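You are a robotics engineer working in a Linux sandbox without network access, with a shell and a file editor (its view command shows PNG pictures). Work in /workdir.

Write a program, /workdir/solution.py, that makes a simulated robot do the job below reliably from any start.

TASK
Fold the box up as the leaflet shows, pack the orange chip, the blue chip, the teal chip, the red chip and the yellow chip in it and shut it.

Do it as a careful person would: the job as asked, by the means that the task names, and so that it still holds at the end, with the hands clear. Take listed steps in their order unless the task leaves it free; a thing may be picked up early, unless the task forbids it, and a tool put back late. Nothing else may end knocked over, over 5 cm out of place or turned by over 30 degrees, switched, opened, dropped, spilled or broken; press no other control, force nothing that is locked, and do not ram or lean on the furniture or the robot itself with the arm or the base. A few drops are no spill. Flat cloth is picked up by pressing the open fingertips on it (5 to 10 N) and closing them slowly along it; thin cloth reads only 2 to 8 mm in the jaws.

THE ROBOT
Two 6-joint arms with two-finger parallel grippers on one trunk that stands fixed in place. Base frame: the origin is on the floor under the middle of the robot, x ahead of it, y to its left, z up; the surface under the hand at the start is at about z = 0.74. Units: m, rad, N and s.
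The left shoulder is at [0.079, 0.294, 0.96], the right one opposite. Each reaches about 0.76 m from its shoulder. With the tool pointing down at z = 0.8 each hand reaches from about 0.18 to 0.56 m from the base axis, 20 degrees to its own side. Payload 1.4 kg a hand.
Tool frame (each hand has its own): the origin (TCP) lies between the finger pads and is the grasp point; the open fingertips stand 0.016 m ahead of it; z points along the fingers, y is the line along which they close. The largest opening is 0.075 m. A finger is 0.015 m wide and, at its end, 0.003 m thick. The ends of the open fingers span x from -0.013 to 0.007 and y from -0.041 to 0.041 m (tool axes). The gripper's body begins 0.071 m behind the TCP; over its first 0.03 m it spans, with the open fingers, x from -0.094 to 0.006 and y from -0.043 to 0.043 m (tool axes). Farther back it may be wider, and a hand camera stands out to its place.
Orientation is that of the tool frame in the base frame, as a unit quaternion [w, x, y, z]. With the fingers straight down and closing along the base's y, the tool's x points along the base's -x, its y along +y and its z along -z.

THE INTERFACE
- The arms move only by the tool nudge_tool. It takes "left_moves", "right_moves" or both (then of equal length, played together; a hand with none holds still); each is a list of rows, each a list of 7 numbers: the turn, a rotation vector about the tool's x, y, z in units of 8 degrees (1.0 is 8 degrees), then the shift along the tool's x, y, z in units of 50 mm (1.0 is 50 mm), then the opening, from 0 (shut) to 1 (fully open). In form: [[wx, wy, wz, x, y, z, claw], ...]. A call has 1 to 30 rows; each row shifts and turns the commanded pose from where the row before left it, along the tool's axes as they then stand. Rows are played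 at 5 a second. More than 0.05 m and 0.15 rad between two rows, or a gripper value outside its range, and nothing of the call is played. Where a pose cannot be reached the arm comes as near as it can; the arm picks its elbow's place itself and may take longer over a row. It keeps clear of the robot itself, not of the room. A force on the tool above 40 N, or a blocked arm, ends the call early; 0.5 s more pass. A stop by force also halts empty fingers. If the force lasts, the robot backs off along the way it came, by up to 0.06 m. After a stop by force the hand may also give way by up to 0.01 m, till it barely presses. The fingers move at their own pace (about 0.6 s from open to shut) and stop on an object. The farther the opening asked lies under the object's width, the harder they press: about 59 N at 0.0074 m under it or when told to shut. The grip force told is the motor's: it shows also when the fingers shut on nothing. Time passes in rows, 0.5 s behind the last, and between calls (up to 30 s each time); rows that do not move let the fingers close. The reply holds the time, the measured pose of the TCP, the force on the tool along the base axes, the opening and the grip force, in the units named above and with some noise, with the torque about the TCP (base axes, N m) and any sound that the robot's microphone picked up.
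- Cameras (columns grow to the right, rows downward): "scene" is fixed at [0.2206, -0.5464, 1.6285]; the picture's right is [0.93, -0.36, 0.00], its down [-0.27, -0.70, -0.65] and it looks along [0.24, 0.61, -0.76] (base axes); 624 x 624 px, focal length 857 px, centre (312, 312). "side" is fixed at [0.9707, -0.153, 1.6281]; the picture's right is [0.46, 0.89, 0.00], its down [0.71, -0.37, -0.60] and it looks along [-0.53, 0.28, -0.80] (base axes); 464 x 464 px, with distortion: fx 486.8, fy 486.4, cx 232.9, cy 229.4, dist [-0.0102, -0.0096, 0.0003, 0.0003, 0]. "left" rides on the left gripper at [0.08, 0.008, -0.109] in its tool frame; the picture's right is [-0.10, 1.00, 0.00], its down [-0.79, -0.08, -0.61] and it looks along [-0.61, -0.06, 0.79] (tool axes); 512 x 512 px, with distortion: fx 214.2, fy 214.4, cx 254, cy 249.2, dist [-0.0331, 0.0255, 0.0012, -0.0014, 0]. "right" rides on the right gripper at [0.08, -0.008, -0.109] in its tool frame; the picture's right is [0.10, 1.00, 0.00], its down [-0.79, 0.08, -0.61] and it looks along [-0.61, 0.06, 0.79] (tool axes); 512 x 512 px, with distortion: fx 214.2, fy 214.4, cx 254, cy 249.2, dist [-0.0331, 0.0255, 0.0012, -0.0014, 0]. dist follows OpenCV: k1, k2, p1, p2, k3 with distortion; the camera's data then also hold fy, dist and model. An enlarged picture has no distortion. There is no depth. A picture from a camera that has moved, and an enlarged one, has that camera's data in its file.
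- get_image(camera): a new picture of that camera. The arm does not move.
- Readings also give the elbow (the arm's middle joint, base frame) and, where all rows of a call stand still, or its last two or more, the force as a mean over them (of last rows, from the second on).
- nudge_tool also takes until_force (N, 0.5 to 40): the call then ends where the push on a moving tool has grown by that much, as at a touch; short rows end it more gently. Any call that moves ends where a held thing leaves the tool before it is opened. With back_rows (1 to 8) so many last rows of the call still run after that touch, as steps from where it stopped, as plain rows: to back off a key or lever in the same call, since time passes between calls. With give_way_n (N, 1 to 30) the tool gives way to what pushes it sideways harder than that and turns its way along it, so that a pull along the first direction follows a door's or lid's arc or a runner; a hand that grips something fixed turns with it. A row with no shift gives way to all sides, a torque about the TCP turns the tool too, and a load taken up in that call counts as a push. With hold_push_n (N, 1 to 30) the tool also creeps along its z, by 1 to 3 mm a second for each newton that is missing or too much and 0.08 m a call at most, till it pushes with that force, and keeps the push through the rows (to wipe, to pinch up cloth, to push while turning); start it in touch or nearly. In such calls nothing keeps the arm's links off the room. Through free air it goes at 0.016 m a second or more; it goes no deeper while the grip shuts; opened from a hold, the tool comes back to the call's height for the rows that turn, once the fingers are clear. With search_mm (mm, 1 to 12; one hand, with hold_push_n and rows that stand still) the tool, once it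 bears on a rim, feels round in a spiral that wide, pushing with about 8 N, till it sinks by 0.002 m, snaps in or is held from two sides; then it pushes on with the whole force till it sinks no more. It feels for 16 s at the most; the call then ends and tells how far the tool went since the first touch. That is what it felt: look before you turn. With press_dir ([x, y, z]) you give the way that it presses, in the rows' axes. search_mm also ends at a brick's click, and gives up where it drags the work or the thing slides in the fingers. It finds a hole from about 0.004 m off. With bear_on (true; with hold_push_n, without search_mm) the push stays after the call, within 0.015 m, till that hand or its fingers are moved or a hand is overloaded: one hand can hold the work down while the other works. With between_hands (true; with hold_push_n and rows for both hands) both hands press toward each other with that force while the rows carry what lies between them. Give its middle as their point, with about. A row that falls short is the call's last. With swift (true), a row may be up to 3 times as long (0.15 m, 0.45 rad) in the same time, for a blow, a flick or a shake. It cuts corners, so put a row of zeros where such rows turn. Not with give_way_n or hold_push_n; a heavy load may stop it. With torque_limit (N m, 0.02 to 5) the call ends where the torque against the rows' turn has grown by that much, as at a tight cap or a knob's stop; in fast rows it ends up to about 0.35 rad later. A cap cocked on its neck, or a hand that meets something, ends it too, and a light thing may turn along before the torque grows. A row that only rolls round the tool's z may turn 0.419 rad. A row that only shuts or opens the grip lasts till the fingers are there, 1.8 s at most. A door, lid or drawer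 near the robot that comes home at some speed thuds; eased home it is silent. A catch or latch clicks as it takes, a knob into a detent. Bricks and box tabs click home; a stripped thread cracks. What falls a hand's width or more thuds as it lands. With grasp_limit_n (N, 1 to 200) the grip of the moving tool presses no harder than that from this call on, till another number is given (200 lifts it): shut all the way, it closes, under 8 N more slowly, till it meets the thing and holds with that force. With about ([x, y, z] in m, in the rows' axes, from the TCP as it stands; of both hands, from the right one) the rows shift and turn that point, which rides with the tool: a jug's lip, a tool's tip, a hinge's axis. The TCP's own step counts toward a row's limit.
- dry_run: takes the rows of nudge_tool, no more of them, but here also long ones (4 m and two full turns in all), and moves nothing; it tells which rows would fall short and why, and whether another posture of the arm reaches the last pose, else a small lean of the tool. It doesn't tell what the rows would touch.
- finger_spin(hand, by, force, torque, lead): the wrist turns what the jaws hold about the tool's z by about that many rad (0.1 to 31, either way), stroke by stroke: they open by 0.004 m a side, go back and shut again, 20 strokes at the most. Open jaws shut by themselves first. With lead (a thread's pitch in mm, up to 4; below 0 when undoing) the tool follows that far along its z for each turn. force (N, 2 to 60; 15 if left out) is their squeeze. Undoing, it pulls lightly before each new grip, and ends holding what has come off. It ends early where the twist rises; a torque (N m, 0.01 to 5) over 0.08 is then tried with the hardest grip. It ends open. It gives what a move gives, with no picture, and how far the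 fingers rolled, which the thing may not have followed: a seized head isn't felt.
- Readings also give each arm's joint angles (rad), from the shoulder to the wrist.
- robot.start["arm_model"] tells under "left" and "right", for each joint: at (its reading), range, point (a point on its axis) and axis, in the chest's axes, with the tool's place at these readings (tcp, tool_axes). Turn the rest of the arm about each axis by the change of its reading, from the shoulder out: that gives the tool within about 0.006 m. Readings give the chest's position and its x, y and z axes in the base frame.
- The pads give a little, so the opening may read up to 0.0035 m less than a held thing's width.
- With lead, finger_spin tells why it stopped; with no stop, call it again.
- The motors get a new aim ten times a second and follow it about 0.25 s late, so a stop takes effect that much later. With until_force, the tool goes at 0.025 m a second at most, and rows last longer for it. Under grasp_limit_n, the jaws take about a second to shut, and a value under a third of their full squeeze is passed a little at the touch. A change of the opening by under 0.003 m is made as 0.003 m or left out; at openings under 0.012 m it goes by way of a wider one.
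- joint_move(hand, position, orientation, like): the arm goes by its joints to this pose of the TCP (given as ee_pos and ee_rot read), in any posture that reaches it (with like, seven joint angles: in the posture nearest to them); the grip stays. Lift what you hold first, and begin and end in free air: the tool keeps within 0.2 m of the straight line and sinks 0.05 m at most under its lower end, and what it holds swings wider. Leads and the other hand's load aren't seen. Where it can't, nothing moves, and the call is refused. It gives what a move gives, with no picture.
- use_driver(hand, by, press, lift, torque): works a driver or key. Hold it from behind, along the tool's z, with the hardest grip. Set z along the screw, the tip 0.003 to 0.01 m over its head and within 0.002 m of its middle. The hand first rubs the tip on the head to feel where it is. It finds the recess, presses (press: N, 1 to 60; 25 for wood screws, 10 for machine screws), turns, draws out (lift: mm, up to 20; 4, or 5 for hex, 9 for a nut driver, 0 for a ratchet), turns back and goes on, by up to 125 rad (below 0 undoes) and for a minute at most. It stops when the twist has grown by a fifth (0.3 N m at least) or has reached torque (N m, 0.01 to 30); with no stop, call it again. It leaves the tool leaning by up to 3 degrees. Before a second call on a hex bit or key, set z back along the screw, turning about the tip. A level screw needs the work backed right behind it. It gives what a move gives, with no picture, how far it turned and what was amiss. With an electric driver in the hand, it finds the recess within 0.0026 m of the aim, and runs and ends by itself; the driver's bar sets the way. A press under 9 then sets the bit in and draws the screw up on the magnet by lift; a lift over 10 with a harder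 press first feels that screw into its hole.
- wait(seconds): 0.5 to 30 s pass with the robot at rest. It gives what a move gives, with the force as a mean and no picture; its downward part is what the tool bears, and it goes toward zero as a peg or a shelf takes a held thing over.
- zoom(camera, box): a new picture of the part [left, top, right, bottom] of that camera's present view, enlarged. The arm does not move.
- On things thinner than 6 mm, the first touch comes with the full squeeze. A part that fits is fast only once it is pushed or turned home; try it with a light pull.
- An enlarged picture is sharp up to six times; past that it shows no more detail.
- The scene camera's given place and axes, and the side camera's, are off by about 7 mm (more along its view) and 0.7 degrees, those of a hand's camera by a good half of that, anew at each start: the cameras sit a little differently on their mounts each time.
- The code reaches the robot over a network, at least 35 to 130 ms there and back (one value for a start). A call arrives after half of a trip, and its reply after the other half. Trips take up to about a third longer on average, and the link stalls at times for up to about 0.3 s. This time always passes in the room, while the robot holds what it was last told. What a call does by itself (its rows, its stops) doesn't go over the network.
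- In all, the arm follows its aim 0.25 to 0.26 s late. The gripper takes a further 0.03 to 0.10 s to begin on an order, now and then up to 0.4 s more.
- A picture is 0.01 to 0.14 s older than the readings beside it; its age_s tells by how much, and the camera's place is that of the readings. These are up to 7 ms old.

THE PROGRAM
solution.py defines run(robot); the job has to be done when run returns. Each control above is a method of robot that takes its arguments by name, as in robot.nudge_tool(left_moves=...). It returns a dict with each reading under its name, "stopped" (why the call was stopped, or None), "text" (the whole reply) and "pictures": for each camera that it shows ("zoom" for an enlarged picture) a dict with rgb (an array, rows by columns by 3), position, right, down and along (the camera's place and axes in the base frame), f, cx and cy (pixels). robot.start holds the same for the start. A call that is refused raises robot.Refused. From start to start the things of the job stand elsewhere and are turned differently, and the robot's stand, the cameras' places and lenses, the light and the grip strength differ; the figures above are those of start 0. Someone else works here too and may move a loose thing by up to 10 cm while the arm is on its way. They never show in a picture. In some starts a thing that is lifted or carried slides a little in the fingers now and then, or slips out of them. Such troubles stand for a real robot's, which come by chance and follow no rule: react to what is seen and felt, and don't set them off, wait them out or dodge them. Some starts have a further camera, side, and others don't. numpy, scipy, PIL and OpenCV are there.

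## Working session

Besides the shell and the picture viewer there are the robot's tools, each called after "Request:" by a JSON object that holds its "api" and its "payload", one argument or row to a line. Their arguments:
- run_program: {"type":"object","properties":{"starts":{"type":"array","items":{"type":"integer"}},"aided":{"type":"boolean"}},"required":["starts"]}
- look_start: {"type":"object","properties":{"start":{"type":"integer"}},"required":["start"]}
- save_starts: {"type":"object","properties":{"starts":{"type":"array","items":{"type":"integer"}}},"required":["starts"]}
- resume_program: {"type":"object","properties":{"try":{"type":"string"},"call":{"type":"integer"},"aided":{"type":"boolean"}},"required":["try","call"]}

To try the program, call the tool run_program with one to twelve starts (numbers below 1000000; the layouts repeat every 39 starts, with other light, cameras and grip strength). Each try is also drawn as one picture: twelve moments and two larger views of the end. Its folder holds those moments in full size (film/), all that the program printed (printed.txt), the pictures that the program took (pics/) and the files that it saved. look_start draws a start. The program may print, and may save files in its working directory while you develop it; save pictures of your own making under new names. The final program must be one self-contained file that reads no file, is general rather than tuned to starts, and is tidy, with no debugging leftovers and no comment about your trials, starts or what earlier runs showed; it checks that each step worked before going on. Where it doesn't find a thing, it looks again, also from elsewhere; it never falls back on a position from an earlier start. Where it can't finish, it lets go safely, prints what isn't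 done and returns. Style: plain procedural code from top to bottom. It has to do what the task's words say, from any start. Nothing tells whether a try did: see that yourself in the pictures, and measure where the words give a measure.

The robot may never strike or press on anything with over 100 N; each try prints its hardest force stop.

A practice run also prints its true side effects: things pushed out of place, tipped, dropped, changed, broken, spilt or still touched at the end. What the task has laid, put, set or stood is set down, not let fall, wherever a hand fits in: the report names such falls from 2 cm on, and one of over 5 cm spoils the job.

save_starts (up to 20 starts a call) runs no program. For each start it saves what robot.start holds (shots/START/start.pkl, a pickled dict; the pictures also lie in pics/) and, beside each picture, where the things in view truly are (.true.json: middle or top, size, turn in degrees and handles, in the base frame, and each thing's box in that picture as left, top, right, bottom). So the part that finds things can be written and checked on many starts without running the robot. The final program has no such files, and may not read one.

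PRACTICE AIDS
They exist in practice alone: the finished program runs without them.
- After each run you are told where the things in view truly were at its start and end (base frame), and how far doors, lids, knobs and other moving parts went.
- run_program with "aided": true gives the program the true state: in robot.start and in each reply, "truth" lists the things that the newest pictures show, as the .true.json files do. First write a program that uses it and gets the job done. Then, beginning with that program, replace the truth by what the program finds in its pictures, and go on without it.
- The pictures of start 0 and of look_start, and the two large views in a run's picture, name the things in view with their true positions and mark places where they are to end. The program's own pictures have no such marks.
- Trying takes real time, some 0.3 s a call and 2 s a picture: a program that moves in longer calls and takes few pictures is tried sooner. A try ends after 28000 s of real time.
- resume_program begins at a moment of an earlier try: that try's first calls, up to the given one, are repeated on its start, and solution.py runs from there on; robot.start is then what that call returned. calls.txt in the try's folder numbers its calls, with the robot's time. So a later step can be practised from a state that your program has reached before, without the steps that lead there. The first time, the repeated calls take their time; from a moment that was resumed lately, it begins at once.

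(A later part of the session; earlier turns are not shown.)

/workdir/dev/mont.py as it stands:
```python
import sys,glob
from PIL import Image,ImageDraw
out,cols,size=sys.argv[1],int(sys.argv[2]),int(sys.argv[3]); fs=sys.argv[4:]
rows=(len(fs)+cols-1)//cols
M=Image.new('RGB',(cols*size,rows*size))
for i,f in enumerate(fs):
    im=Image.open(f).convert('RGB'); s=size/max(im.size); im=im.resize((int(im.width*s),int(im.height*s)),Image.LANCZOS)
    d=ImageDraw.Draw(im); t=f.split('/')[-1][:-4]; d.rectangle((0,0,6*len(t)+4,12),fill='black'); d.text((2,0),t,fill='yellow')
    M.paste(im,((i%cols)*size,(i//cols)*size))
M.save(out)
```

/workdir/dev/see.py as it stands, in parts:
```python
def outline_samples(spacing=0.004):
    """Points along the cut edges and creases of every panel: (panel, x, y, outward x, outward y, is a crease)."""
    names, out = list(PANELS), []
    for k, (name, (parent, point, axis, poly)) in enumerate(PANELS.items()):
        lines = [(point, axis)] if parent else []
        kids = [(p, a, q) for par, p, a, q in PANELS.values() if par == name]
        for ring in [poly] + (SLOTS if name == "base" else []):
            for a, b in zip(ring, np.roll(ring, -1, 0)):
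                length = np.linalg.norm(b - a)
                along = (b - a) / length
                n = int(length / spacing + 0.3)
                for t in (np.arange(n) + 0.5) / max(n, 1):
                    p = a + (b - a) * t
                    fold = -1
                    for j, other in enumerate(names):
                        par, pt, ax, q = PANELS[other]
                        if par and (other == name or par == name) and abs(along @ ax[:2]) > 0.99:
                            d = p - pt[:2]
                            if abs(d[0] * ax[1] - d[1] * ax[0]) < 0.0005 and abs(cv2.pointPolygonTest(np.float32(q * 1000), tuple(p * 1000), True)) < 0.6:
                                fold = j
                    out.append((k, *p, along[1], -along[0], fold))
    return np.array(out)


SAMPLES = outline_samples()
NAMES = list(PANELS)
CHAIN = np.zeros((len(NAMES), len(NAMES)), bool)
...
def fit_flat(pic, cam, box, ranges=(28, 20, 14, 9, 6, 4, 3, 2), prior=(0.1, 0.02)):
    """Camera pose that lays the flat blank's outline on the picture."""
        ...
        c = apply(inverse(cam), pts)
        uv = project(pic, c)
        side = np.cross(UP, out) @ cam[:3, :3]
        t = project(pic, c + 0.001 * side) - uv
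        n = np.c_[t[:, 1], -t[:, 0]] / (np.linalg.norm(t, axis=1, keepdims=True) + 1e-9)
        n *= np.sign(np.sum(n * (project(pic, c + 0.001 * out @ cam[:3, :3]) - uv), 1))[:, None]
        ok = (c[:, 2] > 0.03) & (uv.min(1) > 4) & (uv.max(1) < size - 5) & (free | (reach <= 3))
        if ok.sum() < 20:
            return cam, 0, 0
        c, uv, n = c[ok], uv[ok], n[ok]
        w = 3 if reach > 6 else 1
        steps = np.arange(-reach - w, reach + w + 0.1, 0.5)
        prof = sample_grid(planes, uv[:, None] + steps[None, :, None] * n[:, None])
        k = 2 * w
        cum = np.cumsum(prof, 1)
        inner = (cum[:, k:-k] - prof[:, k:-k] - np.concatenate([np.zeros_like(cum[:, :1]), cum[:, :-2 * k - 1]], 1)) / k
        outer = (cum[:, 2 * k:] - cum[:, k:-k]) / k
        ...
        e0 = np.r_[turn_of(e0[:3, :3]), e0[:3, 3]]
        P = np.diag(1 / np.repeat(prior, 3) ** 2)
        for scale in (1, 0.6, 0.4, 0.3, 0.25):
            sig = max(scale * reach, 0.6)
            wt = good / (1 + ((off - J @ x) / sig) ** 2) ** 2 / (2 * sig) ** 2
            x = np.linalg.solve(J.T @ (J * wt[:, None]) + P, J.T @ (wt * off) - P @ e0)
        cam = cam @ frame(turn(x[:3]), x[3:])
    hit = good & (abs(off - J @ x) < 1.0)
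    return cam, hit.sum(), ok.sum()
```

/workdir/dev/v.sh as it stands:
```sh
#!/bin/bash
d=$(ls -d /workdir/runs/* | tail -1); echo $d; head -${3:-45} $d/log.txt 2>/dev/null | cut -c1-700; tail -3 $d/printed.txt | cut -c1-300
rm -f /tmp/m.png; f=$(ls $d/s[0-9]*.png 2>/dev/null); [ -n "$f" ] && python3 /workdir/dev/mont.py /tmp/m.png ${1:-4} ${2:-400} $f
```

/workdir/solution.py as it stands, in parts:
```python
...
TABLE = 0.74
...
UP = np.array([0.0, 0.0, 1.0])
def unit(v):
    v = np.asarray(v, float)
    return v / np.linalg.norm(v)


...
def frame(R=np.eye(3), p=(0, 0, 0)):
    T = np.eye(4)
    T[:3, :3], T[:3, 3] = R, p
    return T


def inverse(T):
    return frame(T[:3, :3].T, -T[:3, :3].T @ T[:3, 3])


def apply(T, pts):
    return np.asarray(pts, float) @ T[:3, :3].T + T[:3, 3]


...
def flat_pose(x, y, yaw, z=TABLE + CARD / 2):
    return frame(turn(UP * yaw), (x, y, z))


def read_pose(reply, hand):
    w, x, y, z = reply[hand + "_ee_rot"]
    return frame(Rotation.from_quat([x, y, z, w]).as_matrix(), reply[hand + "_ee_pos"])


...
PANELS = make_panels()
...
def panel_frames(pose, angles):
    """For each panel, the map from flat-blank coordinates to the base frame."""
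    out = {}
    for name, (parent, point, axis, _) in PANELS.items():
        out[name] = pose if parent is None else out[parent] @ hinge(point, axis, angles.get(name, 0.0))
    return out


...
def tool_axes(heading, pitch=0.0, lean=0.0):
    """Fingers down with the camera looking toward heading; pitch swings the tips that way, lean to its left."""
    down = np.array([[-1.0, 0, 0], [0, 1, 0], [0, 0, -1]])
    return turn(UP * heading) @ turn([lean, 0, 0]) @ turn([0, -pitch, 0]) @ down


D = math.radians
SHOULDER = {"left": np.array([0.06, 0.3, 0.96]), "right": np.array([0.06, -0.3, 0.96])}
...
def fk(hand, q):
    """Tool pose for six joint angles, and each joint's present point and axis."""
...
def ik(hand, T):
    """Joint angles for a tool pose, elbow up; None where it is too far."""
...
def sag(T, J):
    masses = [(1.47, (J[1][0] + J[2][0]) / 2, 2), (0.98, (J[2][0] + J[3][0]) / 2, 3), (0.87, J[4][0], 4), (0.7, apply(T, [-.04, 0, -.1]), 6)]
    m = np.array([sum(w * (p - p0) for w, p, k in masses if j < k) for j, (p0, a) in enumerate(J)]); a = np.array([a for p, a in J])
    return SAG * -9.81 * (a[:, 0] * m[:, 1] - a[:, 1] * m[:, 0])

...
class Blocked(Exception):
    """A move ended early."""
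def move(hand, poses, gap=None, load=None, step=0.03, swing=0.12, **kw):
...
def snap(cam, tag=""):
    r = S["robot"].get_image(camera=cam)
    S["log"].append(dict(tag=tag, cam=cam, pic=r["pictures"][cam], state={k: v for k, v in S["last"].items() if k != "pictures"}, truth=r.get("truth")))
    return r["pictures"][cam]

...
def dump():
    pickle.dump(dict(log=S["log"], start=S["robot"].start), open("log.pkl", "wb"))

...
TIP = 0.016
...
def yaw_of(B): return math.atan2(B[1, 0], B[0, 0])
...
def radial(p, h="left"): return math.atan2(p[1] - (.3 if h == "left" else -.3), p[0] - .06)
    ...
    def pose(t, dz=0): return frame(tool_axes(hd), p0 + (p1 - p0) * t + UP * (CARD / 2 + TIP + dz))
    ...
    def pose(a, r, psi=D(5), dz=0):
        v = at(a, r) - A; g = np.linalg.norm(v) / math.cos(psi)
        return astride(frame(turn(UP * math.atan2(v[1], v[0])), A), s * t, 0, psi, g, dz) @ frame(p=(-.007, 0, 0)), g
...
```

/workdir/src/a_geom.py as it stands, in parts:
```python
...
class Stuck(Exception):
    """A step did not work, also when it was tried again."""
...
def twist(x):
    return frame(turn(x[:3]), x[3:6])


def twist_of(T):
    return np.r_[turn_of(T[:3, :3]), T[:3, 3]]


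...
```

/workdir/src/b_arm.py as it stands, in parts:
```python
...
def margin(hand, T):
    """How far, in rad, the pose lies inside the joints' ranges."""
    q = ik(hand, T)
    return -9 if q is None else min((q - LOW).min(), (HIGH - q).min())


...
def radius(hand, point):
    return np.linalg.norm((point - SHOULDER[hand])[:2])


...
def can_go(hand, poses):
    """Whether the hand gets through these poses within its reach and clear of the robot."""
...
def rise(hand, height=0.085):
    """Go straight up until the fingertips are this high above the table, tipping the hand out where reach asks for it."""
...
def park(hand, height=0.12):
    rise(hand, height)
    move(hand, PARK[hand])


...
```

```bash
    yaw, choices = yaw_of(BOX["pose"]), []
    for x in np.arange(0.33, 0.52, 0.015):
        for y in np.arange(0.2, 0.5, 0.02):
            pose = flat_pose(x, y, yaw)
            low, high = apply(pose, OUTLINE).min(0), apply(pose, OUTLINE).max(0)
            crowded = max(0, 0.17 - low[0]) + max(0, high[0] - 0.64) + max(0, 0.1 - low[1])
            for name in ("right side", "left side"):
                crease = crease_frame(name, pose)
                side = facing("left", crease)
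                room = min(margin("left", astride(crease, side, 0.025, roll, OPEN, dz)) for roll, dz in ((0, 0.085), (D(50), 0)))
                choices.append((min(room, 0.35) - 10 * crowded - 10 * max(0, 0.34 - crease[0, 3])
                                - 3 * abs(radius("left", crease[:3, 3]) - 0.37) - 0.5 * np.linalg.norm((pose - BOX["pose"])[:3, 3]),
                                name, (x, y, math.degrees(yaw))))
    return max(choices)[1:]


def sweep_ear(name, anchor, path, hold):
    """One fingertip holds the floor down while the other swings the ear in along path: (degrees, m from its crease)."""
    sx, sy = (int(k) for k in np.sign(PANELS[name][1][:2]))

    def spot(degrees, r):
        return apply(BOX["pose"], (sx * (0.0965 - r * math.sin(D(degrees))), sy * (0.0656 + r * math.cos(D(degrees))), 0))

    held = spot(anchor, 0.066 if sy < 0 else 0.06)

    def pose(degrees, r, roll=D(5)):
        v = spot(degrees, r) - held
        gap = np.linalg.norm(v) / math.cos(roll)
        return astride(frame(turn(UP * math.atan2(v[1], v[0])), held), sx * sy, 0, roll, gap) @ frame(p=(-0.007, 0, 0)), gap

    T, gap = pose(*path[0], D(1.5))
    land("left", T, gap, inner_load(sx * sy, gap, 11), T[:3, 1] * np.sign(T[:3, 1] @ (T[:3, 3] - held)) * 0.012 * (path[0][0] < 0))
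    points = [(1 - t) * np.array(a) + t * np.array(b) for a, b in zip(path, path[1:]) for t in np.arange(0, 1, 0.2)] + [path[-1]] * 2
    poses, gaps = zip(*[pose(*point) for point in points])
    move("left", poses, gaps, [inner_load(sx * sy, gap, 11) for gap in gaps])
    wait(hold)
    move("left", poses[-2::-2], gaps[-2::-2], [inner_load(sx * sy, gap, 8) for gap in gaps[-2::-2]])
    hover("left", poses[-2::-2][-1])


def fold_ear(name, station):
    for _ in range(6):
        angle = BOX["angles"][name]
        if angle > 72:
            return
        bring(station, 0.03, 14)
        if angle < 25:
            attempt(sweep_ear, name, 56, [(-33, 0.032), (15, 0.025), (80, 0.022)], 2)
        else:
            attempt(sweep_ear, name, 98, [(min(angle - 35, 20), 0.03), (90, 0.024), (140, 0.03)], 12)
        look(name)
    if BOX["angles"][name] < 65:
        raise Stuck(f"the {name} does not stay folded")


def square_up(name):
    """Push a side that leans out back upright."""
    crease = crease_frame(name, BOX["pose"])
    side, inset, roll = facing("left", crease), 0.035, D(4)
    land("left", astride(crease, side, inset, roll, 0.07), 0.07, inner_load(side, 0.07, 12))
    gaps = np.r_[np.linspace(0.07, inset, 8)[1:], inset, inset]
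    move("left", [astride(crease, side, inset, roll, gap) for gap in gaps], gaps, [inner_load(side, gap, 12) for gap in gaps], grasp_limit_n=6)
    unhand(crease, side, inset, roll, 12)


# ---------------------------------------------------------------- the front wall

def wall_grip(hand, pitch, x, z, roll, gap):
    """Jaws across the front wall with the outer fingertip x outside its crease and z above it; roll in degrees."""
    crease = crease_frame("front wall", BOX["pose"])
    R = turn([0, -D(roll), 0]) @ tool_axes(facing(hand, crease) * math.pi / 2, D(pitch))
    return crease @ tip_at(np.array([x - gap / 2 * math.cos(D(roll)), 0, z - gap / 2 * math.sin(D(roll))]), R, (0.005, 0, TIP))


def wrap_wall():
    """The left hand holds the floor down; the right raises the front wall and wraps the inner wall over the ears."""
    crease = crease_frame("front wall", BOX["pose"])
    side = facing("right", crease)

    def way(degrees):
        return np.array([math.cos(D(degrees)), math.sin(D(degrees))])

    def tips(outer, inner):
        v = np.subtract(outer, inner)
        return (*outer, math.degrees(math.atan2(v[1], v[0])), np.linalg.norm(v))

    # Each key is x, z, roll and gap as in wall_grip and the force on the outer tip; then its rows and its corrected parts.
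    lift = [((0.055, 0.002, -25, OPEN, 0, 0), 3, 0), ((0.0465, 0.002, -25, OPEN, 7, 0), 3, 0)]
    lift += [((*(0.0465 * way(a + 3)), -25, OPEN, *(7 * way(a) - 4 * way(a + 90))), 4, 0) for a in (25, 50)]
    over = [((0.06, 0.012, -25, OPEN, 0, 0), 4, 0), ((0.054, 0.005, -35, 0.066, 0, 0), 4, 0), ((0.038, 0.005, -38, 0.066, 0, 0), 4, 0)]
    over += [((*(0.029 * way(a - 3)), roll, 0.066, *(-5 * way(a + 90))), 2, 2) for a, roll in ((30, -48), (60, -54))]
    over += [((0.007, 0.029, -57, 0.066, 4, -1), 2, 2), ((0.007, 0.029, -57, 0.048, 3, -1), 2, 3),
             ((*tips((0.008, 0.029), (-0.026, 0.046)), 1, 5), 2, 4), ((*tips((0.006, 0.023), (-0.024, 0.031)), 1, 4), 2, 3),
             ((*tips((0.004, 0.016), (-0.018, 0.018)), 0, 2), 2, 3)]
    land("left", tip_at(apply(BOX["pose"], (-0.01, 0.025, CARD / 2)), tool_axes(yaw_of(BOX["pose"]), D(10), D(-33)), (0.005, 0, TIP)),
         0, (15 * UP, (0.005, 0, TIP)))
    last = np.array([0.068, 0.008, -25, OPEN, 0, 0])
    hover("right", wall_grip("right", 30, *last[:4]), OPEN, 0.12)
    settle("right", wall_grip("right", 30, *last[:4]))
    for k, (key, rows, corrected) in enumerate(lift + over):
        if k == len(lift):
            wait(3)
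        for part in np.split(np.linspace(last, key, rows * max(corrected, 1) + 1)[1:], max(corrected, 1)):
            keys = [*part, part[-1]]
            move("right", [wall_grip("right", 30, *p[:4]) for p in keys], [p[3] for p in [last, *part]],
                 [(crease[:3, :3] @ (p[4], 0, p[5]), (0.005, -side * p[3] / 2, TIP)) for p in keys])
            last = part[-1]
            if corrected:
                correct("right", wall_grip("right", 30, *last[:4]), 0.6)
    # The tabs drag on the floor; rocking the shutting jaws walks them up to their slots.
    move("right", [wall_grip("right", 30, 0.004, 0.009, 3, 0.022)] * 3, 0.022)
    for k, roll in enumerate((3, -2, -7, -12, 2, -4, -10) * 2):
        if k > 3 and read_gap("right") < 0.0105:
            break
        move("right", [wall_grip("right", 30, 0.003, 0.009, roll, read_gap("right"))] * 3, 0, grasp_limit_n=40)
    move("right", [wall_grip("right", 30, 0.003, 0.009, 0, 0.012)] * 3, 0.03, grasp_limit_n=200)
    ARMS["right"]["trim"] = ARMS["right"]["bias"]
    rise("right", 0.1)
    park("right")
    move("left", true_pose("left"))


def seat_tabs():
    """Pinch the double wall and push it down until both tabs click into their slots."""
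    def grip(z):
        return wall_grip("left", 0, -0.003, z, 0, 0)

    hover("left", grip(0.025), 0.03)
    settle("left", grip(0.06))
    move("left", [grip(0.025)] * 2)
    move("left", [grip(0.025)] * 4, 0, grasp_limit_n=14)
    for force in (10, 20, 26):
        move("left", [grip(0.022)] * 3, 0, (force * UP, (0.005, 0, TIP)))
    move("left", [grip(0.022)] * 4, 0.02, grasp_limit_n=200)


def fold_front(station):
    for _ in range(3):
        bring(station)
        park("left")
        look("front wall", hand="right")
        attempt(wrap_wall)
        park("right")
        look("front wall", "wall top", "inner wall")
        if BOX["angles"]["front wall"] > 78 and BOX["angles"]["wall top"] + BOX["angles"]["inner wall"] > 150:
            break
    else:
        raise Stuck("the front wall does not stay wrapped")
    NOW["clicks"] = 0
    for _ in range(4):
        attempt(seat_tabs)
        look("front wall", "wall top", "inner wall")
        if NOW["clicks"] >= 2:
            return
    raise Stuck("the tabs did not click into their slots")


def tip_back():
    """Rock the box back over its rear crease, so that the back wall and the lid stand off the table afterwards."""
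    def rocked(degrees):
        return BOX["pose"] @ hinge(PANELS["back wall"][1], (-1, 0, 0), D(degrees))

    grip = max((frame(tool_axes(0, D(pitch)), (0, -0.066, 0.028)) for pitch in range(0, 45, 5)),
               key=lambda grip: min(margin("left", rocked(a) @ grip) for a in (0, 40, 80)))
    hover("left", rocked(0) @ grip, 0.035, 0.09)
    settle("left", lifted(rocked(0) @ grip, 0.04))
    move("left", rocked(0) @ grip)
    move("left", [rocked(0) @ grip] * 3, 0, grasp_limit_n=200)
    move("left", [rocked(a) @ grip for a in np.linspace(0, 80, 15)])
    wait(15)
    move("left", [rocked(a) @ grip for a in np.linspace(80, 0, 14)] + [rocked(0) @ grip])
    move("left", [rocked(0) @ grip] * 2, 0.035)


def raise_back(station):
    for _ in range(3):
        bring(station)
        attempt(tip_back)
        look("back wall", "lid")
        if BOX["angles"]["back wall"] > 22:
            return
    raise Stuck("the back wall does not stay up")
E
cat > e_pack.py <<'E'
# ---------------------------------------------------------------- packing

# Where the chips go on the box's floor, in their order: the back row first, then the front row.
SPOTS = {"orange": (-0.044, 0.034), "blue": (0.044, 0.034), "teal": (0, 0.034), "red": (-0.033, -0.022), "yellow": (0.033, -0.022)}


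def chip_grip(point, heading, dz=0.0):
    """The right hand's pose for a chip whose underside has its middle at point."""
    return tip_at(point + (0.006 + dz) * UP, tool_axes(heading, D(36)), (0.003, 0, TIP))


def make_room():
    """Push the first two chips apart by opening the jaws between them."""
    T = chip_grip(apply(BOX["pose"], (*SPOTS["teal"], CARD / 2)), yaw_of(BOX["pose"]) + math.pi / 2)
    hover("right", T, 0.02, 0.062)
    settle("right", lifted(T, 0.025))
    move("right", [T] * 2)
    move("right", [T] * 6, np.linspace(0.02, 0.057, 6))
    hover("right", T, 0.05, 0.062)


def put_chip(colour, chip):
    point = apply(chip, (0, 0, -CHIP[1]))
    headings = sorted((yaw_of(chip) + k * math.pi / 2 for k in range(4)), key=lambda a: -math.cos(a - radial("right", point) - 0.2))
    rise("right", 0.062)
    heading = next((a for a in headings[:3] if can_go("right", [chip_grip(point, a, 0.06), chip_grip(point, a, -0.003)])), None)
    if heading is None:
        raise Stuck(f"the {colour} chip is out of reach")
    T = chip_grip(point, heading)
    hover("right", T, 0.07, 0.062)
    settle("right", lifted(T, 0.025))
    move("right", [T] * 2)
    move("right", [T] * 4, 0, grasp_limit_n=200)
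    if abs(read_gap("right") - CHIP[0]) > 0.005:
        raise Blocked("the fingers missed the chip")
    move("right", lifted(T, 0.025), step=0.008, holding=True)
    T = chip_grip(apply(BOX["pose"], (*SPOTS[colour], CARD / 2)), yaw_of(BOX["pose"]) + math.pi / 2, 0.0005)
    hover("right", T, None, 0.062)
    settle("right", lifted(T, 0.05), holding=True)
    settle("right", lifted(T, 0.02), holding=True)
    move("right", [T] * 3, holding=True)
    move("right", [T] * 3, 0.055)
    hover("right", T, None, 0.062)


def pack(colour):
    for _ in range(4):
        if colour == "teal":
            attempt(make_room)
        attempt(put_chip, colour, find_chip(colour))
        look(hand="right")
        if packed(colour):
            return
    raise Stuck(f"the {colour} chip is not in the box")


# ---------------------------------------------------------------- shutting

def lower_lid():
    """The left hand raises the back wall and lowers the lid; the right fences the box and guides the flap inside."""
    pose, gap = BOX["pose"], 0.07

    def on_lid(back, lid, along=0.06, lean=32):
        face = panel_frames(pose, {"back wall": back, "lid": lid})["lid"]
        point = (apply(face, (0, 0.114 + along, -CARD / 2)) if back + lid >= 90
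                 else apply(face, (0, 0.2422, -CARD / 2)) - (0.128 - along) * UP)
        return tip_at(point, tool_axes(yaw_of(pose), D(28), -D(lean)), (0.004, -gap / 2 - 0.002, TIP))

    def in_front(y, z):
        return pose @ tip_at(np.array([0, y, z]), tool_axes(math.pi / 2, D(40)), (-0.003, 0, TIP))

    hover("right", in_front(-0.09, 0.04), 0.06, 0.062)
    settle("right", in_front(-0.078, 0.036))
    move("right", in_front(-0.072, 0.036))
    back = BOX["angles"]["back wall"] + BOX["angles"]["lid"]
    behind = shifted(on_lid(back, 0, 0.1), pose[:3, 1] * 0.015)
    move("left", lifted(behind, 0.04), gap)
    settle("left", behind)
    move("left", [on_lid(a, 0, 0.1) for a in np.linspace(back, 90, 8)])
    move("left", [on_lid(90, 2, 0.08), on_lid(90, 4), on_lid(90, 4)])
    move("left", [on_lid(90, a) for a in (10, 18, 26, 34, 42)])
    move("left", [on_lid(90, a, lean=35) for a in (50, 56, 62, 66, 66)])
    move("right", [in_front(-0.08, 0.04), in_front(-0.085, 0.052)])
    settle("right", in_front(-0.082, 0.053))
    move("right", [in_front(y, 0.053) for y in (-0.075, -0.065, -0.056, -0.056)], load=[None] + [(-4 * pose[:3, 1], (0, 0, TIP))] * 3)
    for angle, lean in ((72, 32), (78, 29)):
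        move("left", [on_lid(90, a, lean=lean) for a in (angle - 3, angle, angle)], load=(5 * UP, (0, -gap / 2, TIP)))
    move("right", [in_front(-0.07, 0.056), in_front(-0.1, 0.06)])
    move("left", [on_lid(90, a, lean=25) for a in (82, 86, 90, 90)], load=(10 * UP, (0, -gap / 2, TIP)))
    wait(20)
    move("left", [shifted(on_lid(90, 90, lean=25), z * (UP + pose[:3, 1] / 2)) for z in (0, 0.005, 0.01, 0.02, 0.03, 0.05, 0.08)])


def shut():
    for _ in range(3):
        attempt(lower_lid)
        park("left")
        look("back wall", "lid", hand="right")
        if BOX["angles"]["back wall"] > 80 and BOX["angles"]["lid"] > 84:
            return
    raise Stuck("the lid does not stay shut")


# ---------------------------------------------------------------- the job

# Where the box is put for each step, so that the hands reach it: x, y and its turn in degrees.
FOR_SIDES = (0.375, 0.4, -45)
FOR_FRONT_EARS = (0.4, 0.28, 22)
FOR_FRONT_WALL = (0.345, 0.235, 22)
FOR_LID = (0.37, 0.23, -10)
FOR_BACK_WALL = (0.39, 0.25, 0)
FOR_PACKING = (0.365, 0.19, -27)


def fold_sides():
    name, station = first_side()
    bring(station, 0.025, how=slide)
    curl(name, 0.045, 79, 150, station)
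    bring(FOR_SIDES)
    curl("left side" if name == "right side" else "right side", 0.045, 79, 150, FOR_SIDES)


def fold_ears():
    fold_ear("right back ear", FOR_SIDES)
    fold_ear("left back ear", FOR_SIDES)
    bring(FOR_FRONT_EARS)
    fold_ear("right front ear", FOR_FRONT_EARS)
    fold_ear("left front ear", FOR_FRONT_EARS)
    for name in ("right side", "left side"):
        attempt(square_up, name)
        look(name)


def crease_top():
    curl("wall top", 0.0483, 62, 135, FOR_FRONT_EARS)


def crease_lid():
    bring(FOR_LID)
    curl("right wing", 0.037, 85, 143, FOR_LID)
    curl("left wing", 0.037, 85, 143, FOR_LID)
    # The flap is left short of square: its spring against the inner wall is what holds the lid shut.
    curl("flap", 0.0366, 55, 115, FOR_LID)


def ready_to_pack():
    bring(FOR_PACKING)
    park("left", 0.16)
    look(hand="right")


def run(robot):
    wake(robot)
    steps = [("find the blank", calibrate), ("fold the sides", fold_sides), ("fold the ears", fold_ears),
             ("crease the wall top", crease_top), ("fold the front wall", fold_front, FOR_FRONT_WALL),
             ("crease the wings and the flap", crease_lid), ("raise the back wall", raise_back, FOR_BACK_WALL),
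             ("put the box ready", ready_to_pack), *[(f"pack the {colour} chip", pack, colour) for colour in SPOTS], ("shut the lid", shut)]
    for done, (_, step, *args) in enumerate(steps):
        try:
            do_step(_, step, *args)
        except (Stuck, Blocked, robot.Refused) as trouble:
            print(f"Stopped: {trouble}. Not done: {', '.join(name for name, *_ in steps[done:])}.")
            break
    else:
        print("The box is folded, packed and shut.")
    for hand in ("right", "left"):
        attempt(let_go, hand)
        attempt(park, hand)
E
python3 - <<'E'
import pickle,numpy as np
for n in (12,37):
    c=pickle.load(open(f'/workdir/dev/cal{n}.pkl','rb'))
    for h in('left','right'): print(n,h,np.degrees(c['off'][h]).round(1),c['shift'][h][:2,3].round(4))
E
python3 -c "
import cv2,glob
for f in sorted(glob.glob('/workdir/runs/077_start12/pics/*png'))[-4:]: print(f,cv2.imread(f).shape)"; python3 /workdir/dev/mont.py /tmp/m.png 3 512 /workdir/shots/9/pics/*left.png /workdir/shots/35/pics/*left.png /workdir/shots/3/pics/*right.png
```

```text
12 left [-0.5 -0.5 -0.3 -1.9 -2.6 -2.4] [-0.0035  0.0036]
12 right [ 0.1 -0.1 -0.2 -1.3  2.6  0.1] [-0.0037  0.0066]
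37 left [ 0.4 -0.4  0.1  1.5  1.2 -2.8] [0.0096 0.0018]
37 right [-1.  -0.3 -0.2 -1.2 -1.1  1.2] [-0.006   0.0018]
/workdir/runs/077_start12/pics/834_zoom.png (464, 464, 3)
/workdir/runs/077_start12/pics/835_zoom.png (624, 624, 3)
/workdir/runs/077_start12/pics/836_zoom.png (512, 512, 3)
/workdir/runs/077_start12/pics/837_zoom.png (464, 464, 3)
```

View /tmp/m.png

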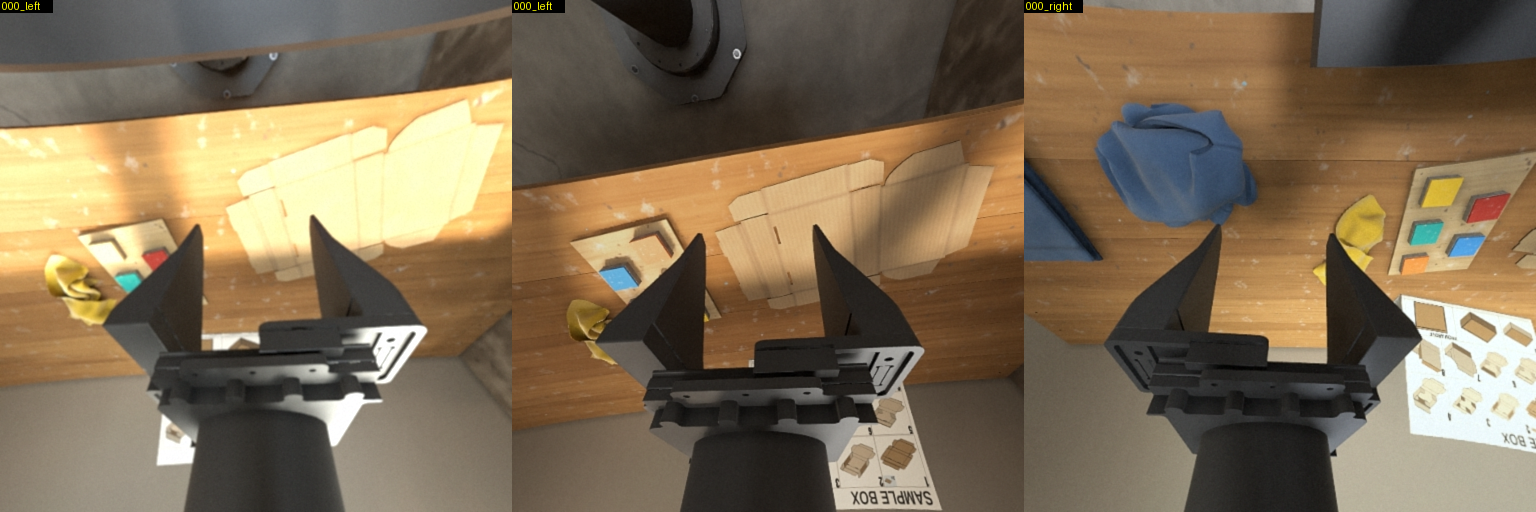

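```bash
cd /workdir/src; cat > c_cam.py <<'E'
# ---------------------------------------------------------------- cameras

def camera_pose(pic):
    u, _, vt = np.linalg.svd(np.array([pic["right"], pic["down"], pic["along"]], float).T)
    return frame(u @ vt, pic["position"])


def project(pic, points):
    """Column and row of points that are given in the camera's own axes."""
    x, y = (points[..., k] / np.maximum(points[..., 2], 1e-3) for k in (0, 1))
    if "dist" in pic:
        k1, k2, p1, p2, k3 = pic["dist"]
        x, y = np.clip(x, -2, 2), np.clip(y, -2, 2)
        r2 = x * x + y * y
        g = 1 + r2 * (k1 + r2 * (k2 + r2 * k3))
        x, y = x * g + 2 * p1 * x * y + p2 * (r2 + 2 * x * x), y * g + p1 * (r2 + 2 * y * y) + 2 * p2 * x * y
    return np.stack([pic["cx"] - 0.5 + pic["f"] * x, pic["cy"] - 0.5 + pic.get("fy", pic["f"]) * y], -1)


def wake(robot):
    NOW.update(robot=robot, reply=robot.start, clicks=0)
    for hand in SHOULDER:
        mount = inverse(read_pose(hand)) @ camera_pose(robot.start["pictures"][hand])
        ARMS[hand] = dict(aim=read_pose(hand), gap=OPEN, trim=np.zeros(6), bias=np.zeros(6), offsets=np.zeros(6),
                          shift=np.eye(4), mount=mount, told_mount=mount)


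def hand_camera(hand, q):
    """Where the hand's camera really is, for joint angles that include the sag."""
    arm = ARMS[hand]
    return arm["shift"] @ fk(hand, q + arm["offsets"])[0] @ arm["mount"]


def view_pose(hand, target, distance, heading, pitch, lean=0.0):
    """The tool pose from which the hand's camera sees target well above the fingertips."""
    R, mount = tool_axes(heading, pitch, lean), ARMS[hand]["mount"]
    return frame(R, target - R @ (mount[:3, 3] + distance * mount[:3, :3] @ unit((0, -0.45, 1))))


def take_view(hand, points):
    """An enlarged picture of these points by the hand's camera, with the camera's calibrated pose."""
    arm, whole = ARMS[hand], NOW["robot"].start["pictures"][hand]
    size = len(whole["rgb"])
    uv = np.clip(project(whole, apply(inverse(true_pose(hand) @ arm["mount"]), points)), 0, (size, 0.62 * size))
    half = int(np.clip(np.ptp(uv, axis=0).max() / 2, 45, size / 2))
    u, v = (int(k) for k in np.clip((uv.min(0) + uv.max(0)) / 2, half, size - half))
    pic = NOW["robot"].zoom(camera=hand, box=[u - half, v - half, u + half, v + half])["pictures"]["zoom"]
    q = ik(hand, camera_pose(pic) @ inverse(arm["told_mount"]))
    q = q + sag(*fk(hand, q))
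    return dict(pic, hand=hand, joints=q, pose=hand_camera(hand, q), mount=arm["mount"])


def view_from_above(hand, target, reach, turned=0, height=0.11):
    """Put the hand's camera over target and enlarge what lies within reach of it; turned is in degrees from radial."""
    rise(hand)
    far = radius(hand, target)
    for extra in (0, 10, -10, 20, -20, 30):
        for share in (1, 0.5, 0):
            pitch = D(np.clip(12 + (far - 0.38) * 110, -5, 40) + extra)
            poses = [view_pose(hand, target, d, radial(hand, target) + D(turned * share), pitch) for d in np.arange(0.1 + reach, 0.6, 0.02)]
            T = next((T for T in poses if T[2, 3] > TABLE + TIP + height), poses[-1])
            if margin(hand, T) > 0.1 and T[0, 3] > 0.24 and can_go(hand, [T]):
                move(hand, [T] * 3, OPEN)
                return take_view(hand, target + [(reach * math.cos(a), reach * math.sin(a), 0) for a in np.arange(8) * math.pi / 4])
    raise Blocked(f"the {hand} camera finds no place to look from")


def survey_poses(hand, count):
    """Tool poses of all sorts from which the hand's camera sees the flat blank, in an order that keeps the ways short."""
    rng, poses = np.random.default_rng(len(hand) + count), []
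    for k in range(4000):
        target = apply(BOX["pose"], (rng.uniform(-0.06, 0.06), rng.uniform(-0.06, 0.16), 0))
        wide = k / 4000
        T = view_pose(hand, target, rng.uniform(0.24, 0.34 + 0.6 * wide), radial(hand, target) + rng.uniform(-1.5, 1.5),
                      rng.uniform(-0.35, 0.7), rng.uniform(-0.65, 0.65))
        if 0.09 < T[2, 3] - TABLE < 0.26 and 0.29 < T[0, 3] < 0.5 and abs(T[1, 3] - SHOULDER[hand][1]) < 0.45 and margin(hand, T) > 0.2:
            poses.append(T)
        if len(poses) == count:
            break
    return sorted(poses, key=lambda T: ik(hand, T)[5])


def fit_arms(sightings):
    """Fit both arms' joint offsets, camera mounts and stands, and the blank's place, to the cameras' sightings of the blank."""
    start = BOX["pose"]
    spread = np.r_[np.tile(np.r_[np.radians([0.7, 0.5, 0.5, 2, 2, 2, 0.3, 0.3, 0.3]), [0.003] * 3, 0.005, 0.005], 2), NOW.get("blank", (0.1, 0.1, 0.3))]

    def errors(x):
        x = x * spread
        for hand, own in zip(SHOULDER, (x[:14], x[14:28])):
            ARMS[hand].update(offsets=own[:6], mount=ARMS[hand]["told_mount"] @ twist(own[6:12]), shift=frame(p=(*own[12:], 0)))
        BOX["pose"] = start @ flat_pose(*x[28:], z=0)
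        return np.array([weight @ twist_of(inverse(BOX["pose"] @ seen) @ hand_camera(hand, q)) for hand, q, seen, weight in sightings])

    def robust(x):
        e = errors(x)
        size = np.sum(e * e, 1, keepdims=True) / 12 + 1e-9
        return np.r_[(e * np.sqrt(np.log1p(size) / size)).ravel(), x]

    x = least_squares(lambda x: np.r_[errors(x).ravel() * 0.3, x], np.zeros(31), max_nfev=6).x
    return np.linalg.norm(errors(least_squares(robust, x, max_nfev=12).x), axis=1)


def sight_blank(hand, count, sightings):
    for T in survey_poses(hand, count):
        if can_go(hand, [T]):
            move(hand, [T] * 3, OPEN)
            view = take_view(hand, apply(BOX["pose"], OUTLINE * 1.15))
            found = camera_on_blank(view)
            if found:
                seen, information = found
                noise = np.linalg.inv(information) + np.diag(np.repeat([D(0.12), 0.0006], 3) ** 2)
                sightings.append((hand, view["joints"], seen, np.linalg.cholesky(np.linalg.inv(noise)).T))
                if sum(s[0] == hand for s in sightings) in (1, 2, 4):
                    fit_arms(sightings)
    park(hand)


def calibrate():
    """Find the blank, and learn from views of it where the hands and their cameras really are."""
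    for _ in range(3):
        park("right")
        find_blank()
        park("left")
        sightings = []
        for hand, count in (("left", 10), ("right", 14), ("left", 6)):
            sight_blank(hand, count, sightings)
        errors = fit_arms(sightings)
        hands = np.array([s[0] for s in sightings])
        if all((errors[hands == hand] < 6).sum() >= max(6, 0.75 * (hands == hand).sum()) for hand in SHOULDER):
            return
    raise Stuck("the hands' cameras do not agree on the blank")


def look(*names, hand="left"):
    """Look at the box and bring its pose and these creases' angles up to date."""
    frames = panel_frames(BOX["pose"], BOX["angles"])
    target = BOX["pose"][:3, 3] + 0.01 * UP
    if names:
        target = target + 0.55 * (apply(frames[names[0]], PANELS[names[0]][1]) - target)
    view = view_from_above(hand, target, 0.16, height=0.11 if BOX["angles"]["back wall"] < 10 and "back wall" not in names else 0.17)
    update_box(view, names)
E
cat > z_dev.py <<'E'
# ---------------------------------------------------------------- dev hooks
import glob, os, pickle, sys, traceback
DEV = dict(calls=0, truth=[], ang={}, n=0, resume=None)
def log(*a):
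    with open("log.txt", "a") as f: print(*a, file=f)
TRUE_NAME = {n: "box " + n.replace("flap", "lid flap").replace(" wing", " lid wing") for n in NAMES[1:]}
def absorb(r):
    if not isinstance(r, dict) or not r.get("truth"): return
    DEV["truth"] = r["truth"]
    for t in r["truth"]:
        for n, tn in TRUE_NAME.items():
            if t["name"] == tn: DEV["ang"][n] = t["now"]; DEV.setdefault("when", {})[n] = DEV["calls"]
        if t["name"] == "box": DEV["pose"] = flat_pose(*t["centre"][:2], D(t["yaw"])); DEV["tilt"] = t["tilt"]
        if t["name"].endswith("chip"): DEV[t["name"]] = t
class Spy:
    def __init__(self, robot): self.r = robot; self.start = robot.start; self.Refused = robot.Refused
    def __getattr__(self, k):
        def call(**kw):
            DEV["calls"] += 1; r = getattr(self.r, k)(**kw); absorb(r)
            if k == "nudge_tool":
                DEV["time"] = r["time"]
                note = " ".join(l for l in r["text"].split("\n") if l and not re.match(r"(stops so|time|left_|right_|chest|truth|\w+ joints allow)", l))
                if note and "held thing" not in note: log("   >", DEV["calls"], note[:130])
            if k == "wait": DEV["time"] = r["time"]
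            return r
        return call
def keep_view(view, kind, **more):
    DEV["n"] += 1; os.makedirs("views", exist_ok=True)
    pickle.dump(dict(view={k: v for k, v in view.items() if k != "planes"}, kind=kind, before=dict(pose=BOX["pose"], angles=dict(BOX["angles"])), truth=DEV["truth"],
                     true_pose=DEV.get("pose"), true_angles=dict(DEV["ang"]), when=dict(DEV.get("when", {})), call=DEV["calls"], **more), open(f"views/{DEV['calls']:04d}.pkl", "wb"))
def brief(ang): return " ".join(f"{''.join(w[0] for w in n.split()) if ' ' in n else n}={a:.0f}" for n, a in ang.items() if abs(a) > 1.5)
def do_step(name, step, *args):
    if DEV["resume"]:
        if DEV["resume"] != name: return
        DEV["resume"] = None
    if STOP_AT == name: raise Stuck("dev stop")
    pickle.dump(dict(ARMS=ARMS, BOX=BOX, DEV=DEV, NOW={k: v for k, v in NOW.items() if k != "robot"}, name=name, pictures=NOW["robot"].start["pictures"]), open(f"state_{DEV['calls']:04d}.pkl", "wb"))
    log(f"== {name} @call {DEV['calls']} t={DEV.get('time')}")
    try: step(*args)
    except Exception:
        log(traceback.format_exc()[-500:]); raise
_wake = wake
def wake(robot):
    spy = Spy(robot); absorb(robot.start); _wake(spy)
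    if robot.start["time"] > 0:
        for f in sorted(glob.glob("/workdir/runs/*_start" + os.getcwd().split("start")[-1] + "/state_*.pkl"))[::-1]:
            s = pickle.load(open(f, "rb"))
            if s["DEV"].get("time") == robot.start["time"]: break
        else: raise RuntimeError("no state")
        ARMS.update(s["ARMS"]); BOX.update(s["BOX"]); DEV.update(s["DEV"], resume=s["name"]); NOW.update(s["NOW"]); spy.start = dict(robot.start, pictures=s["pictures"])
_attempt = attempt
def attempt(step, *args, **options):
    def traced(*a, **k):
        try: return step(*a, **k)
        except Blocked as e:
            log("   BLOCKED", step.__name__, str(e)[:90], [f.lineno for f in traceback.extract_tb(e.__traceback__)][1:3]); raise
    r = _attempt(traced, *args, **options); DEV["last"] = step.__name__ + ("" if r is None else f":{r}"); return r
_fit_arms = fit_arms
def fit_arms(sightings):
    e = _fit_arms(sightings)
    if len(sightings) > 16 and sightings[-1][0] == "left":
        log("cal", "".join(s[0][0] for s in sightings), e.round().astype(int).tolist())
        for h, a in ARMS.items(): log("  ", h, np.degrees(a["offsets"]).round(1), (a["shift"][:2, 3] * 1000).round(), (twist_of(inverse(a["told_mount"]) @ a["mount"]) * [57, 57, 57, 1e3, 1e3, 1e3]).round(1))
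    return e
E
cat > y_truth.py <<'E'
CHIP = (0.05, 0.008)
STOP_AT = None
exec("".join(open("/workdir/dev/see.py").readlines()).replace("NAMES = list(PANELS)", "").replace('name == "base"', "False").replace("SLOTS if", "[] if").replace(
    "    return cam, hit.sum(), ok.sum()", "    return cam, hit.sum(), J[hit].T @ J[hit] / 6").replace("return cam, 0, 0", "return cam, 0, None"))
def find_blank():
    NOW["robot"].get_image(camera="scene"); BOX["pose"] = DEV["pose"]; NOW["blank"] = (.0003, .0003, .002)
def camera_on_blank(view):
    keep_view(view, "cal")
    k = 214 / view["f"]; small = dict(view, rgb=cv2.resize(view["rgb"], None, fx=k, fy=k, interpolation=cv2.INTER_AREA), f=214, cx=view["cx"] * k, cy=view["cy"] * k)
    cam, hit, info = fit_flat(small, view["pose"], BOX["pose"])
    cam, hit, info = fit_flat(view, cam, BOX["pose"], (5, 3, 2))
    return (inverse(BOX["pose"]) @ cam, info + np.eye(6)) if hit > 110 else None
def update_box(view, names):
    call = DEV["calls"]; truth = DEV["truth"]
    for n in names:
        for cam in ("side", "scene"):
            if DEV["when"].get(n, 0) < call and cam in NOW["robot"].start["pictures"]:
                p = NOW["robot"].start["pictures"][cam]; c = apply(inverse(camera_pose(p)), apply(panel_frames(DEV["pose"], BOX["angles"])[n], np.r_[PANELS[n][3].mean(0), 0])); u, v = np.clip(project(p, c), 25, len(p["rgb"]) - 25)
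                NOW["robot"].zoom(camera=cam, box=[int(u - 22), int(v - 22), int(u + 22), int(v + 22)])
    DEV["truth"] = truth; keep_view(view, "look", names=names)
    moved = inverse(BOX["pose"]) @ DEV["pose"]
    BOX["pose"] = DEV["pose"]; BOX["angles"].update(DEV["ang"])
    log(DEV["calls"], DEV.pop("last", ""), [f"{n} {BOX['angles'][n]:.0f}" + "?" * (DEV["when"].get(n, 0) < call) for n in names], "at", DEV["pose"][:2, 3], round(math.degrees(yaw_of(DEV["pose"]))),
        *(("moved", (moved[:2, 3] * 1000).round()) if np.linalg.norm(moved[:2, 3]) > .003 else ()), f"tilt {DEV['tilt']}" if DEV["tilt"] else "", brief(BOX["angles"]) if len(names) != 1 and names else "")
def find_chip(colour):
    t = DEV[colour + " chip"]; rise("right", .062)
    if colour == "orange": keep_view(view_from_above("right", np.array([.42, -.15, .76]), .26), "board")
    keep_view(view_from_above("right", np.array(t["centre"]), .09), "chip", colour=colour); t = DEV[colour + " chip"]
    return flat_pose(*t["centre"][:2], D(t["yaw"]), t["centre"][2])
def packed(colour):
    p = apply(inverse(BOX["pose"]), DEV[colour + " chip"]["centre"]); log("   ", colour, (p * 1000).round()); return abs(p[0]) < .07 and abs(p[1]) < .045
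E
cat > b.sh <<'E'
#!/bin/bash
cd /workdir/src; for f in "$@"; do cat ${f}*.py; echo; echo; done > ../solution.py; python3 -m py_compile ../solution.py
E
chmod +x b.sh; ./b.sh a_ b_ c_cam d_ e_ y_truth z_; sed -i 's/^STOP_AT = None/STOP_AT = "fold the ears"/' ../solution.py
```

```text
(no output)
```

Request:
{"api": "run_program", "payload": {
  "starts": [12],
  "aided": true
}}

```text
start 12: the program ran to its end; ended at 358 s after 208 calls; force stops 0; side effects: none; picture: runs/078_start12/film.png
truly, at the start (base frame, m): box middle [0.392, 0.09, 0.741], turned 3.0 degrees; orange chip middle [0.257, -0.189, 0.757], turned -89.0 degrees; box inside top [0.392, 0.092, 0.743], turned 3.0 degrees; blue chip middle [0.297, -0.281, 0.757], turned -94.0 degrees; teal chip middle [0.345, -0.193, 0.757], turned -92.0 degrees; red chip middle [0.385, -0.284, 0.757], turned -88.0 degrees; yellow chip middle [0.433, -0.196, 0.757], turned -95.0 degrees; chip board middle [0.343, -0.238, 0.744], turned -92.0 degrees; box left front ear middle [0.278, -0.011, 0.741], turned to -0.0 degrees (shut 90.0, open 0.0); box left side middle [0.273, 0.083, 0.741], turned to 0.0 degrees (shut 90.0, open 0.0); box front wall middle [0.397, -0.002, 0.741], turned to -0.0 degrees (shut 90.0, open 0.0); box wall top middle [0.398, -0.028, 0.741], turned to -0.0 degrees (shut 90.0, open 0.0); box inner wall middle [0.4, -0.053, 0.741], turned to 0.0 degrees (shut 90.0, open 0.0); box left back ear middle [0.268, 0.174, 0.741], turned to 0.0 degrees (shut 90.0, open 0.0); yellow cloth middle [0.461, -0.409, 0.757], its own corners [[0.449, -0.427, 0.754], [0.337, -0.405, 0.749], [0.501, -0.349, 0.741], [0.576, -0.455, 0.741]], 28% lying open; box back wall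 middle [0.386, 0.182, 0.741], turned to -0.0 degrees (shut 90.0, open 0.0)
truly, at the end (base frame, m): box middle [0.362, 0.397, 0.742], turned -44.0 degrees; orange chip middle [0.257, -0.189, 0.757], turned -89.0 degrees; box inside top [0.363, 0.398, 0.743], turned -44.0 degrees; blue chip middle [0.297, -0.281, 0.757], turned -94.0 degrees; teal chip middle [0.345, -0.193, 0.757], turned -92.0 degrees; red chip middle [0.385, -0.284, 0.757], turned -88.0 degrees; yellow chip middle [0.433, -0.196, 0.757], turned -95.0 degrees; box left back ear middle [0.354, 0.532, 0.764], turned to -0.2 degrees (shut 90.0, open 0.0); box left side middle [0.291, 0.466, 0.764], turned to 82.1 degrees (shut 90.0, open 0.0); chip board middle [0.343, -0.238, 0.744], turned -92.0 degrees; box back wall middle [0.426, 0.463, 0.742], turned to 0.1 degrees (shut 90.0, open 0.0); box left lid wing middle [0.41, 0.602, 0.742], turned to 0.6 degrees (shut 90.0, open 0.0); box left front ear middle [0.225, 0.399, 0.764], turned to -0.2 degrees (shut 90.0, open 0.0); yellow cloth middle [0.461, -0.409, 0.757], its own corners [[0.449, -0.427, 0.754], [0.337, -0.405, 0.749], [0.501, -0.349, 0.741], [0.576, -0.455, 0.741]], 28% lying open; box lid middle [0.486, 0.524, 0.742], turned to -0.1 degrees (shut 90.0, open 0.0); box front wall middle [0.298, 0.331, 0.742], turned to 0.1 degrees (shut 90.0, open 0.0)
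truly, parts that move: box left front ear turns from 90 (shut) to 0 (open) degrees: -0 at the start, -6.9 to 0.2 on the way, -0.2 at the end; box left side turns from 90 (shut) to 0 (open) degrees: 0 at the start, 0 to 137.8 on the way, 82.1 at the end; box front wall turns from 90 (shut) to 0 (open) degrees: -0 at the start, -0 to 0.5 on the way, 0.1 at the end; box wall top turns from 90 (shut) to 0 (open) degrees: -0 at the start, -0 to -0 on the way, -0 at the end; box inner wall turns from 90 (shut) to 0 (open) degrees: 0 at the start, 0 to 0 on the way, -0 at the end; box left back ear turns from 90 (shut) to 0 (open) degrees: 0 at the start, -6.9 to 0.9 on the way, -0.2 at the end; box back wall turns from 90 (shut) to 0 (open) degrees: -0 at the start, -0.1 to 0.9 on the way, 0.1 at the end; box lid flap turns from 90 (shut) to 0 (open) degrees: 0 at the start, 0 to 0.5 on the way, 0.5 at the end
Stopped: dev stop. Not done: fold the ears, crease the wall top, fold the front wall, crease the wings and the flap, raise the back wall, put the box ready, pack the orange chip, pack the blue chip, pack the teal chip, pack the red chip, pack the yellow chip, shut the lid.
```

```bash
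cd /workdir/dev; ./v.sh
```

```text
/workdir/runs/078_start12
== find the blank @call 0 t=None
cal llllllllllrrrrrrrrrrrrrrllllll [3, 2, 1, 1, 2, 1, 2, 3, 1, 2, 2, 3, 3, 1, 3, 1, 3, 1, 4, 3, 2, 2, 2, 4, 2, 1, 2, 4, 1, 1]
   left [-0.5 -0.5 -0.4 -1.8 -2.8 -2.3] [-4.  4.] [-0.2  0.1  0.2 -1.4  0.8 -2.1]
   right [-0.1  0.  -0.5 -0.9 -2.4  0.1] [-5.  6.] [-0.2  0.3  0.2  1.7  3.6  2.4]
== fold the sides @call 96 t=107.9
105 slide [] at [0.364 0.28 ] 10 moved [-18. 191.]  
116 roll_up:False ['right side 14'] at [0.364 0.28 ] 10  
126 roll_up:False ['right side 32'] at [0.354 0.279] 9 moved [-10.   1.]  
138 roll_up:True ['right side 75'] at [0.354 0.278] 9  
150 roll_up:True ['right side 82'] at [0.353 0.278] 9  
160 carry [] at [0.368 0.392] -44 moved [  1. -11.]  
170 roll_up:False ['left side 12'] at [0.365 0.395] -44 moved [-4.  0.]  
180 roll_up:False ['left side 28'] at [0.365 0.395] -44  
192 roll_up:True ['left side 75'] at [0.363 0.396] -44  
204 roll_up:True ['left side 82'] at [0.362 0.397] -44  
Stopped: dev stop. Not done: fold the ears, crease the wall top, fold the front wall, crease the wings and the flap, raise the back wall, put the box ready, pack the orange chip, pack the blue chip, pack the teal chip, pack the red chip, pack the yellow chip, shut the lid.
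```

```bash
cd /workdir/src; ./b.sh a_ b_ c_cam d_ e_ y_truth z_; python3 - <<'E'
import json,glob
for n in range(39):
    t=json.load(open(glob.glob(f'/workdir/shots/{n}/pics/*scene.true.json')[0])); t=t if isinstance(t,list) else t['things']
    b=[x for x in t if x['name']=='box'][0]; print(n,b['centre'][:2],round(b['yaw']),end=' | ')
E
```

```text
0 [0.349, 0.309] 124 | 1 [0.409, 0.159] -87 | 2 [0.296, 0.239] -92 | 3 [0.392, 0.213] -5 | 4 [0.483, 0.149] -13 | 5 [0.452, 0.184] 2 | 6 [0.521, 0.189] -17 | 7 [0.503, 0.311] -114 | 8 [0.414, 0.194] -77 | 9 [0.411, 0.204] 15 | 10 [0.375, 0.153] -33 | 11 [0.516, 0.326] -19 | 12 [0.392, 0.09] 3 | 13 [0.506, 0.234] -23 | 14 [0.336, 0.269] -76 | 15 [0.363, 0.152] -73 | 16 [0.497, 0.061] -55 | 17 [0.369, 0.232] -55 | 18 [0.498, 0.164] 22 | 19 [0.475, 0.147] -33 | 20 [0.483, 0.223] -28 | 21 [0.373, 0.125] 35 | 22 [0.437, 0.172] -66 | 23 [0.495, 0.35] -95 | 24 [0.495, 0.149] -34 | 25 [0.389, 0.245] -50 | 26 [0.46, 0.214] -108 | 27 [0.279, 0.084] -57 | 28 [0.434, 0.243] 124 | 29 [0.383, 0.213] 169 | 30 [0.344, 0.141] 1 | 31 [0.413, 0.164] -29 | 32 [0.546, 0.211] 42 | 33 [0.412, 0.277] 38 | 34 [0.461, 0.201] -16 | 35 [0.501, 0.303] 7 | 36 [0.302, 0.194] -97 | 37 [0.449, 0.077] -19 | 38 [0.416, 0.146] -120 | 
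```

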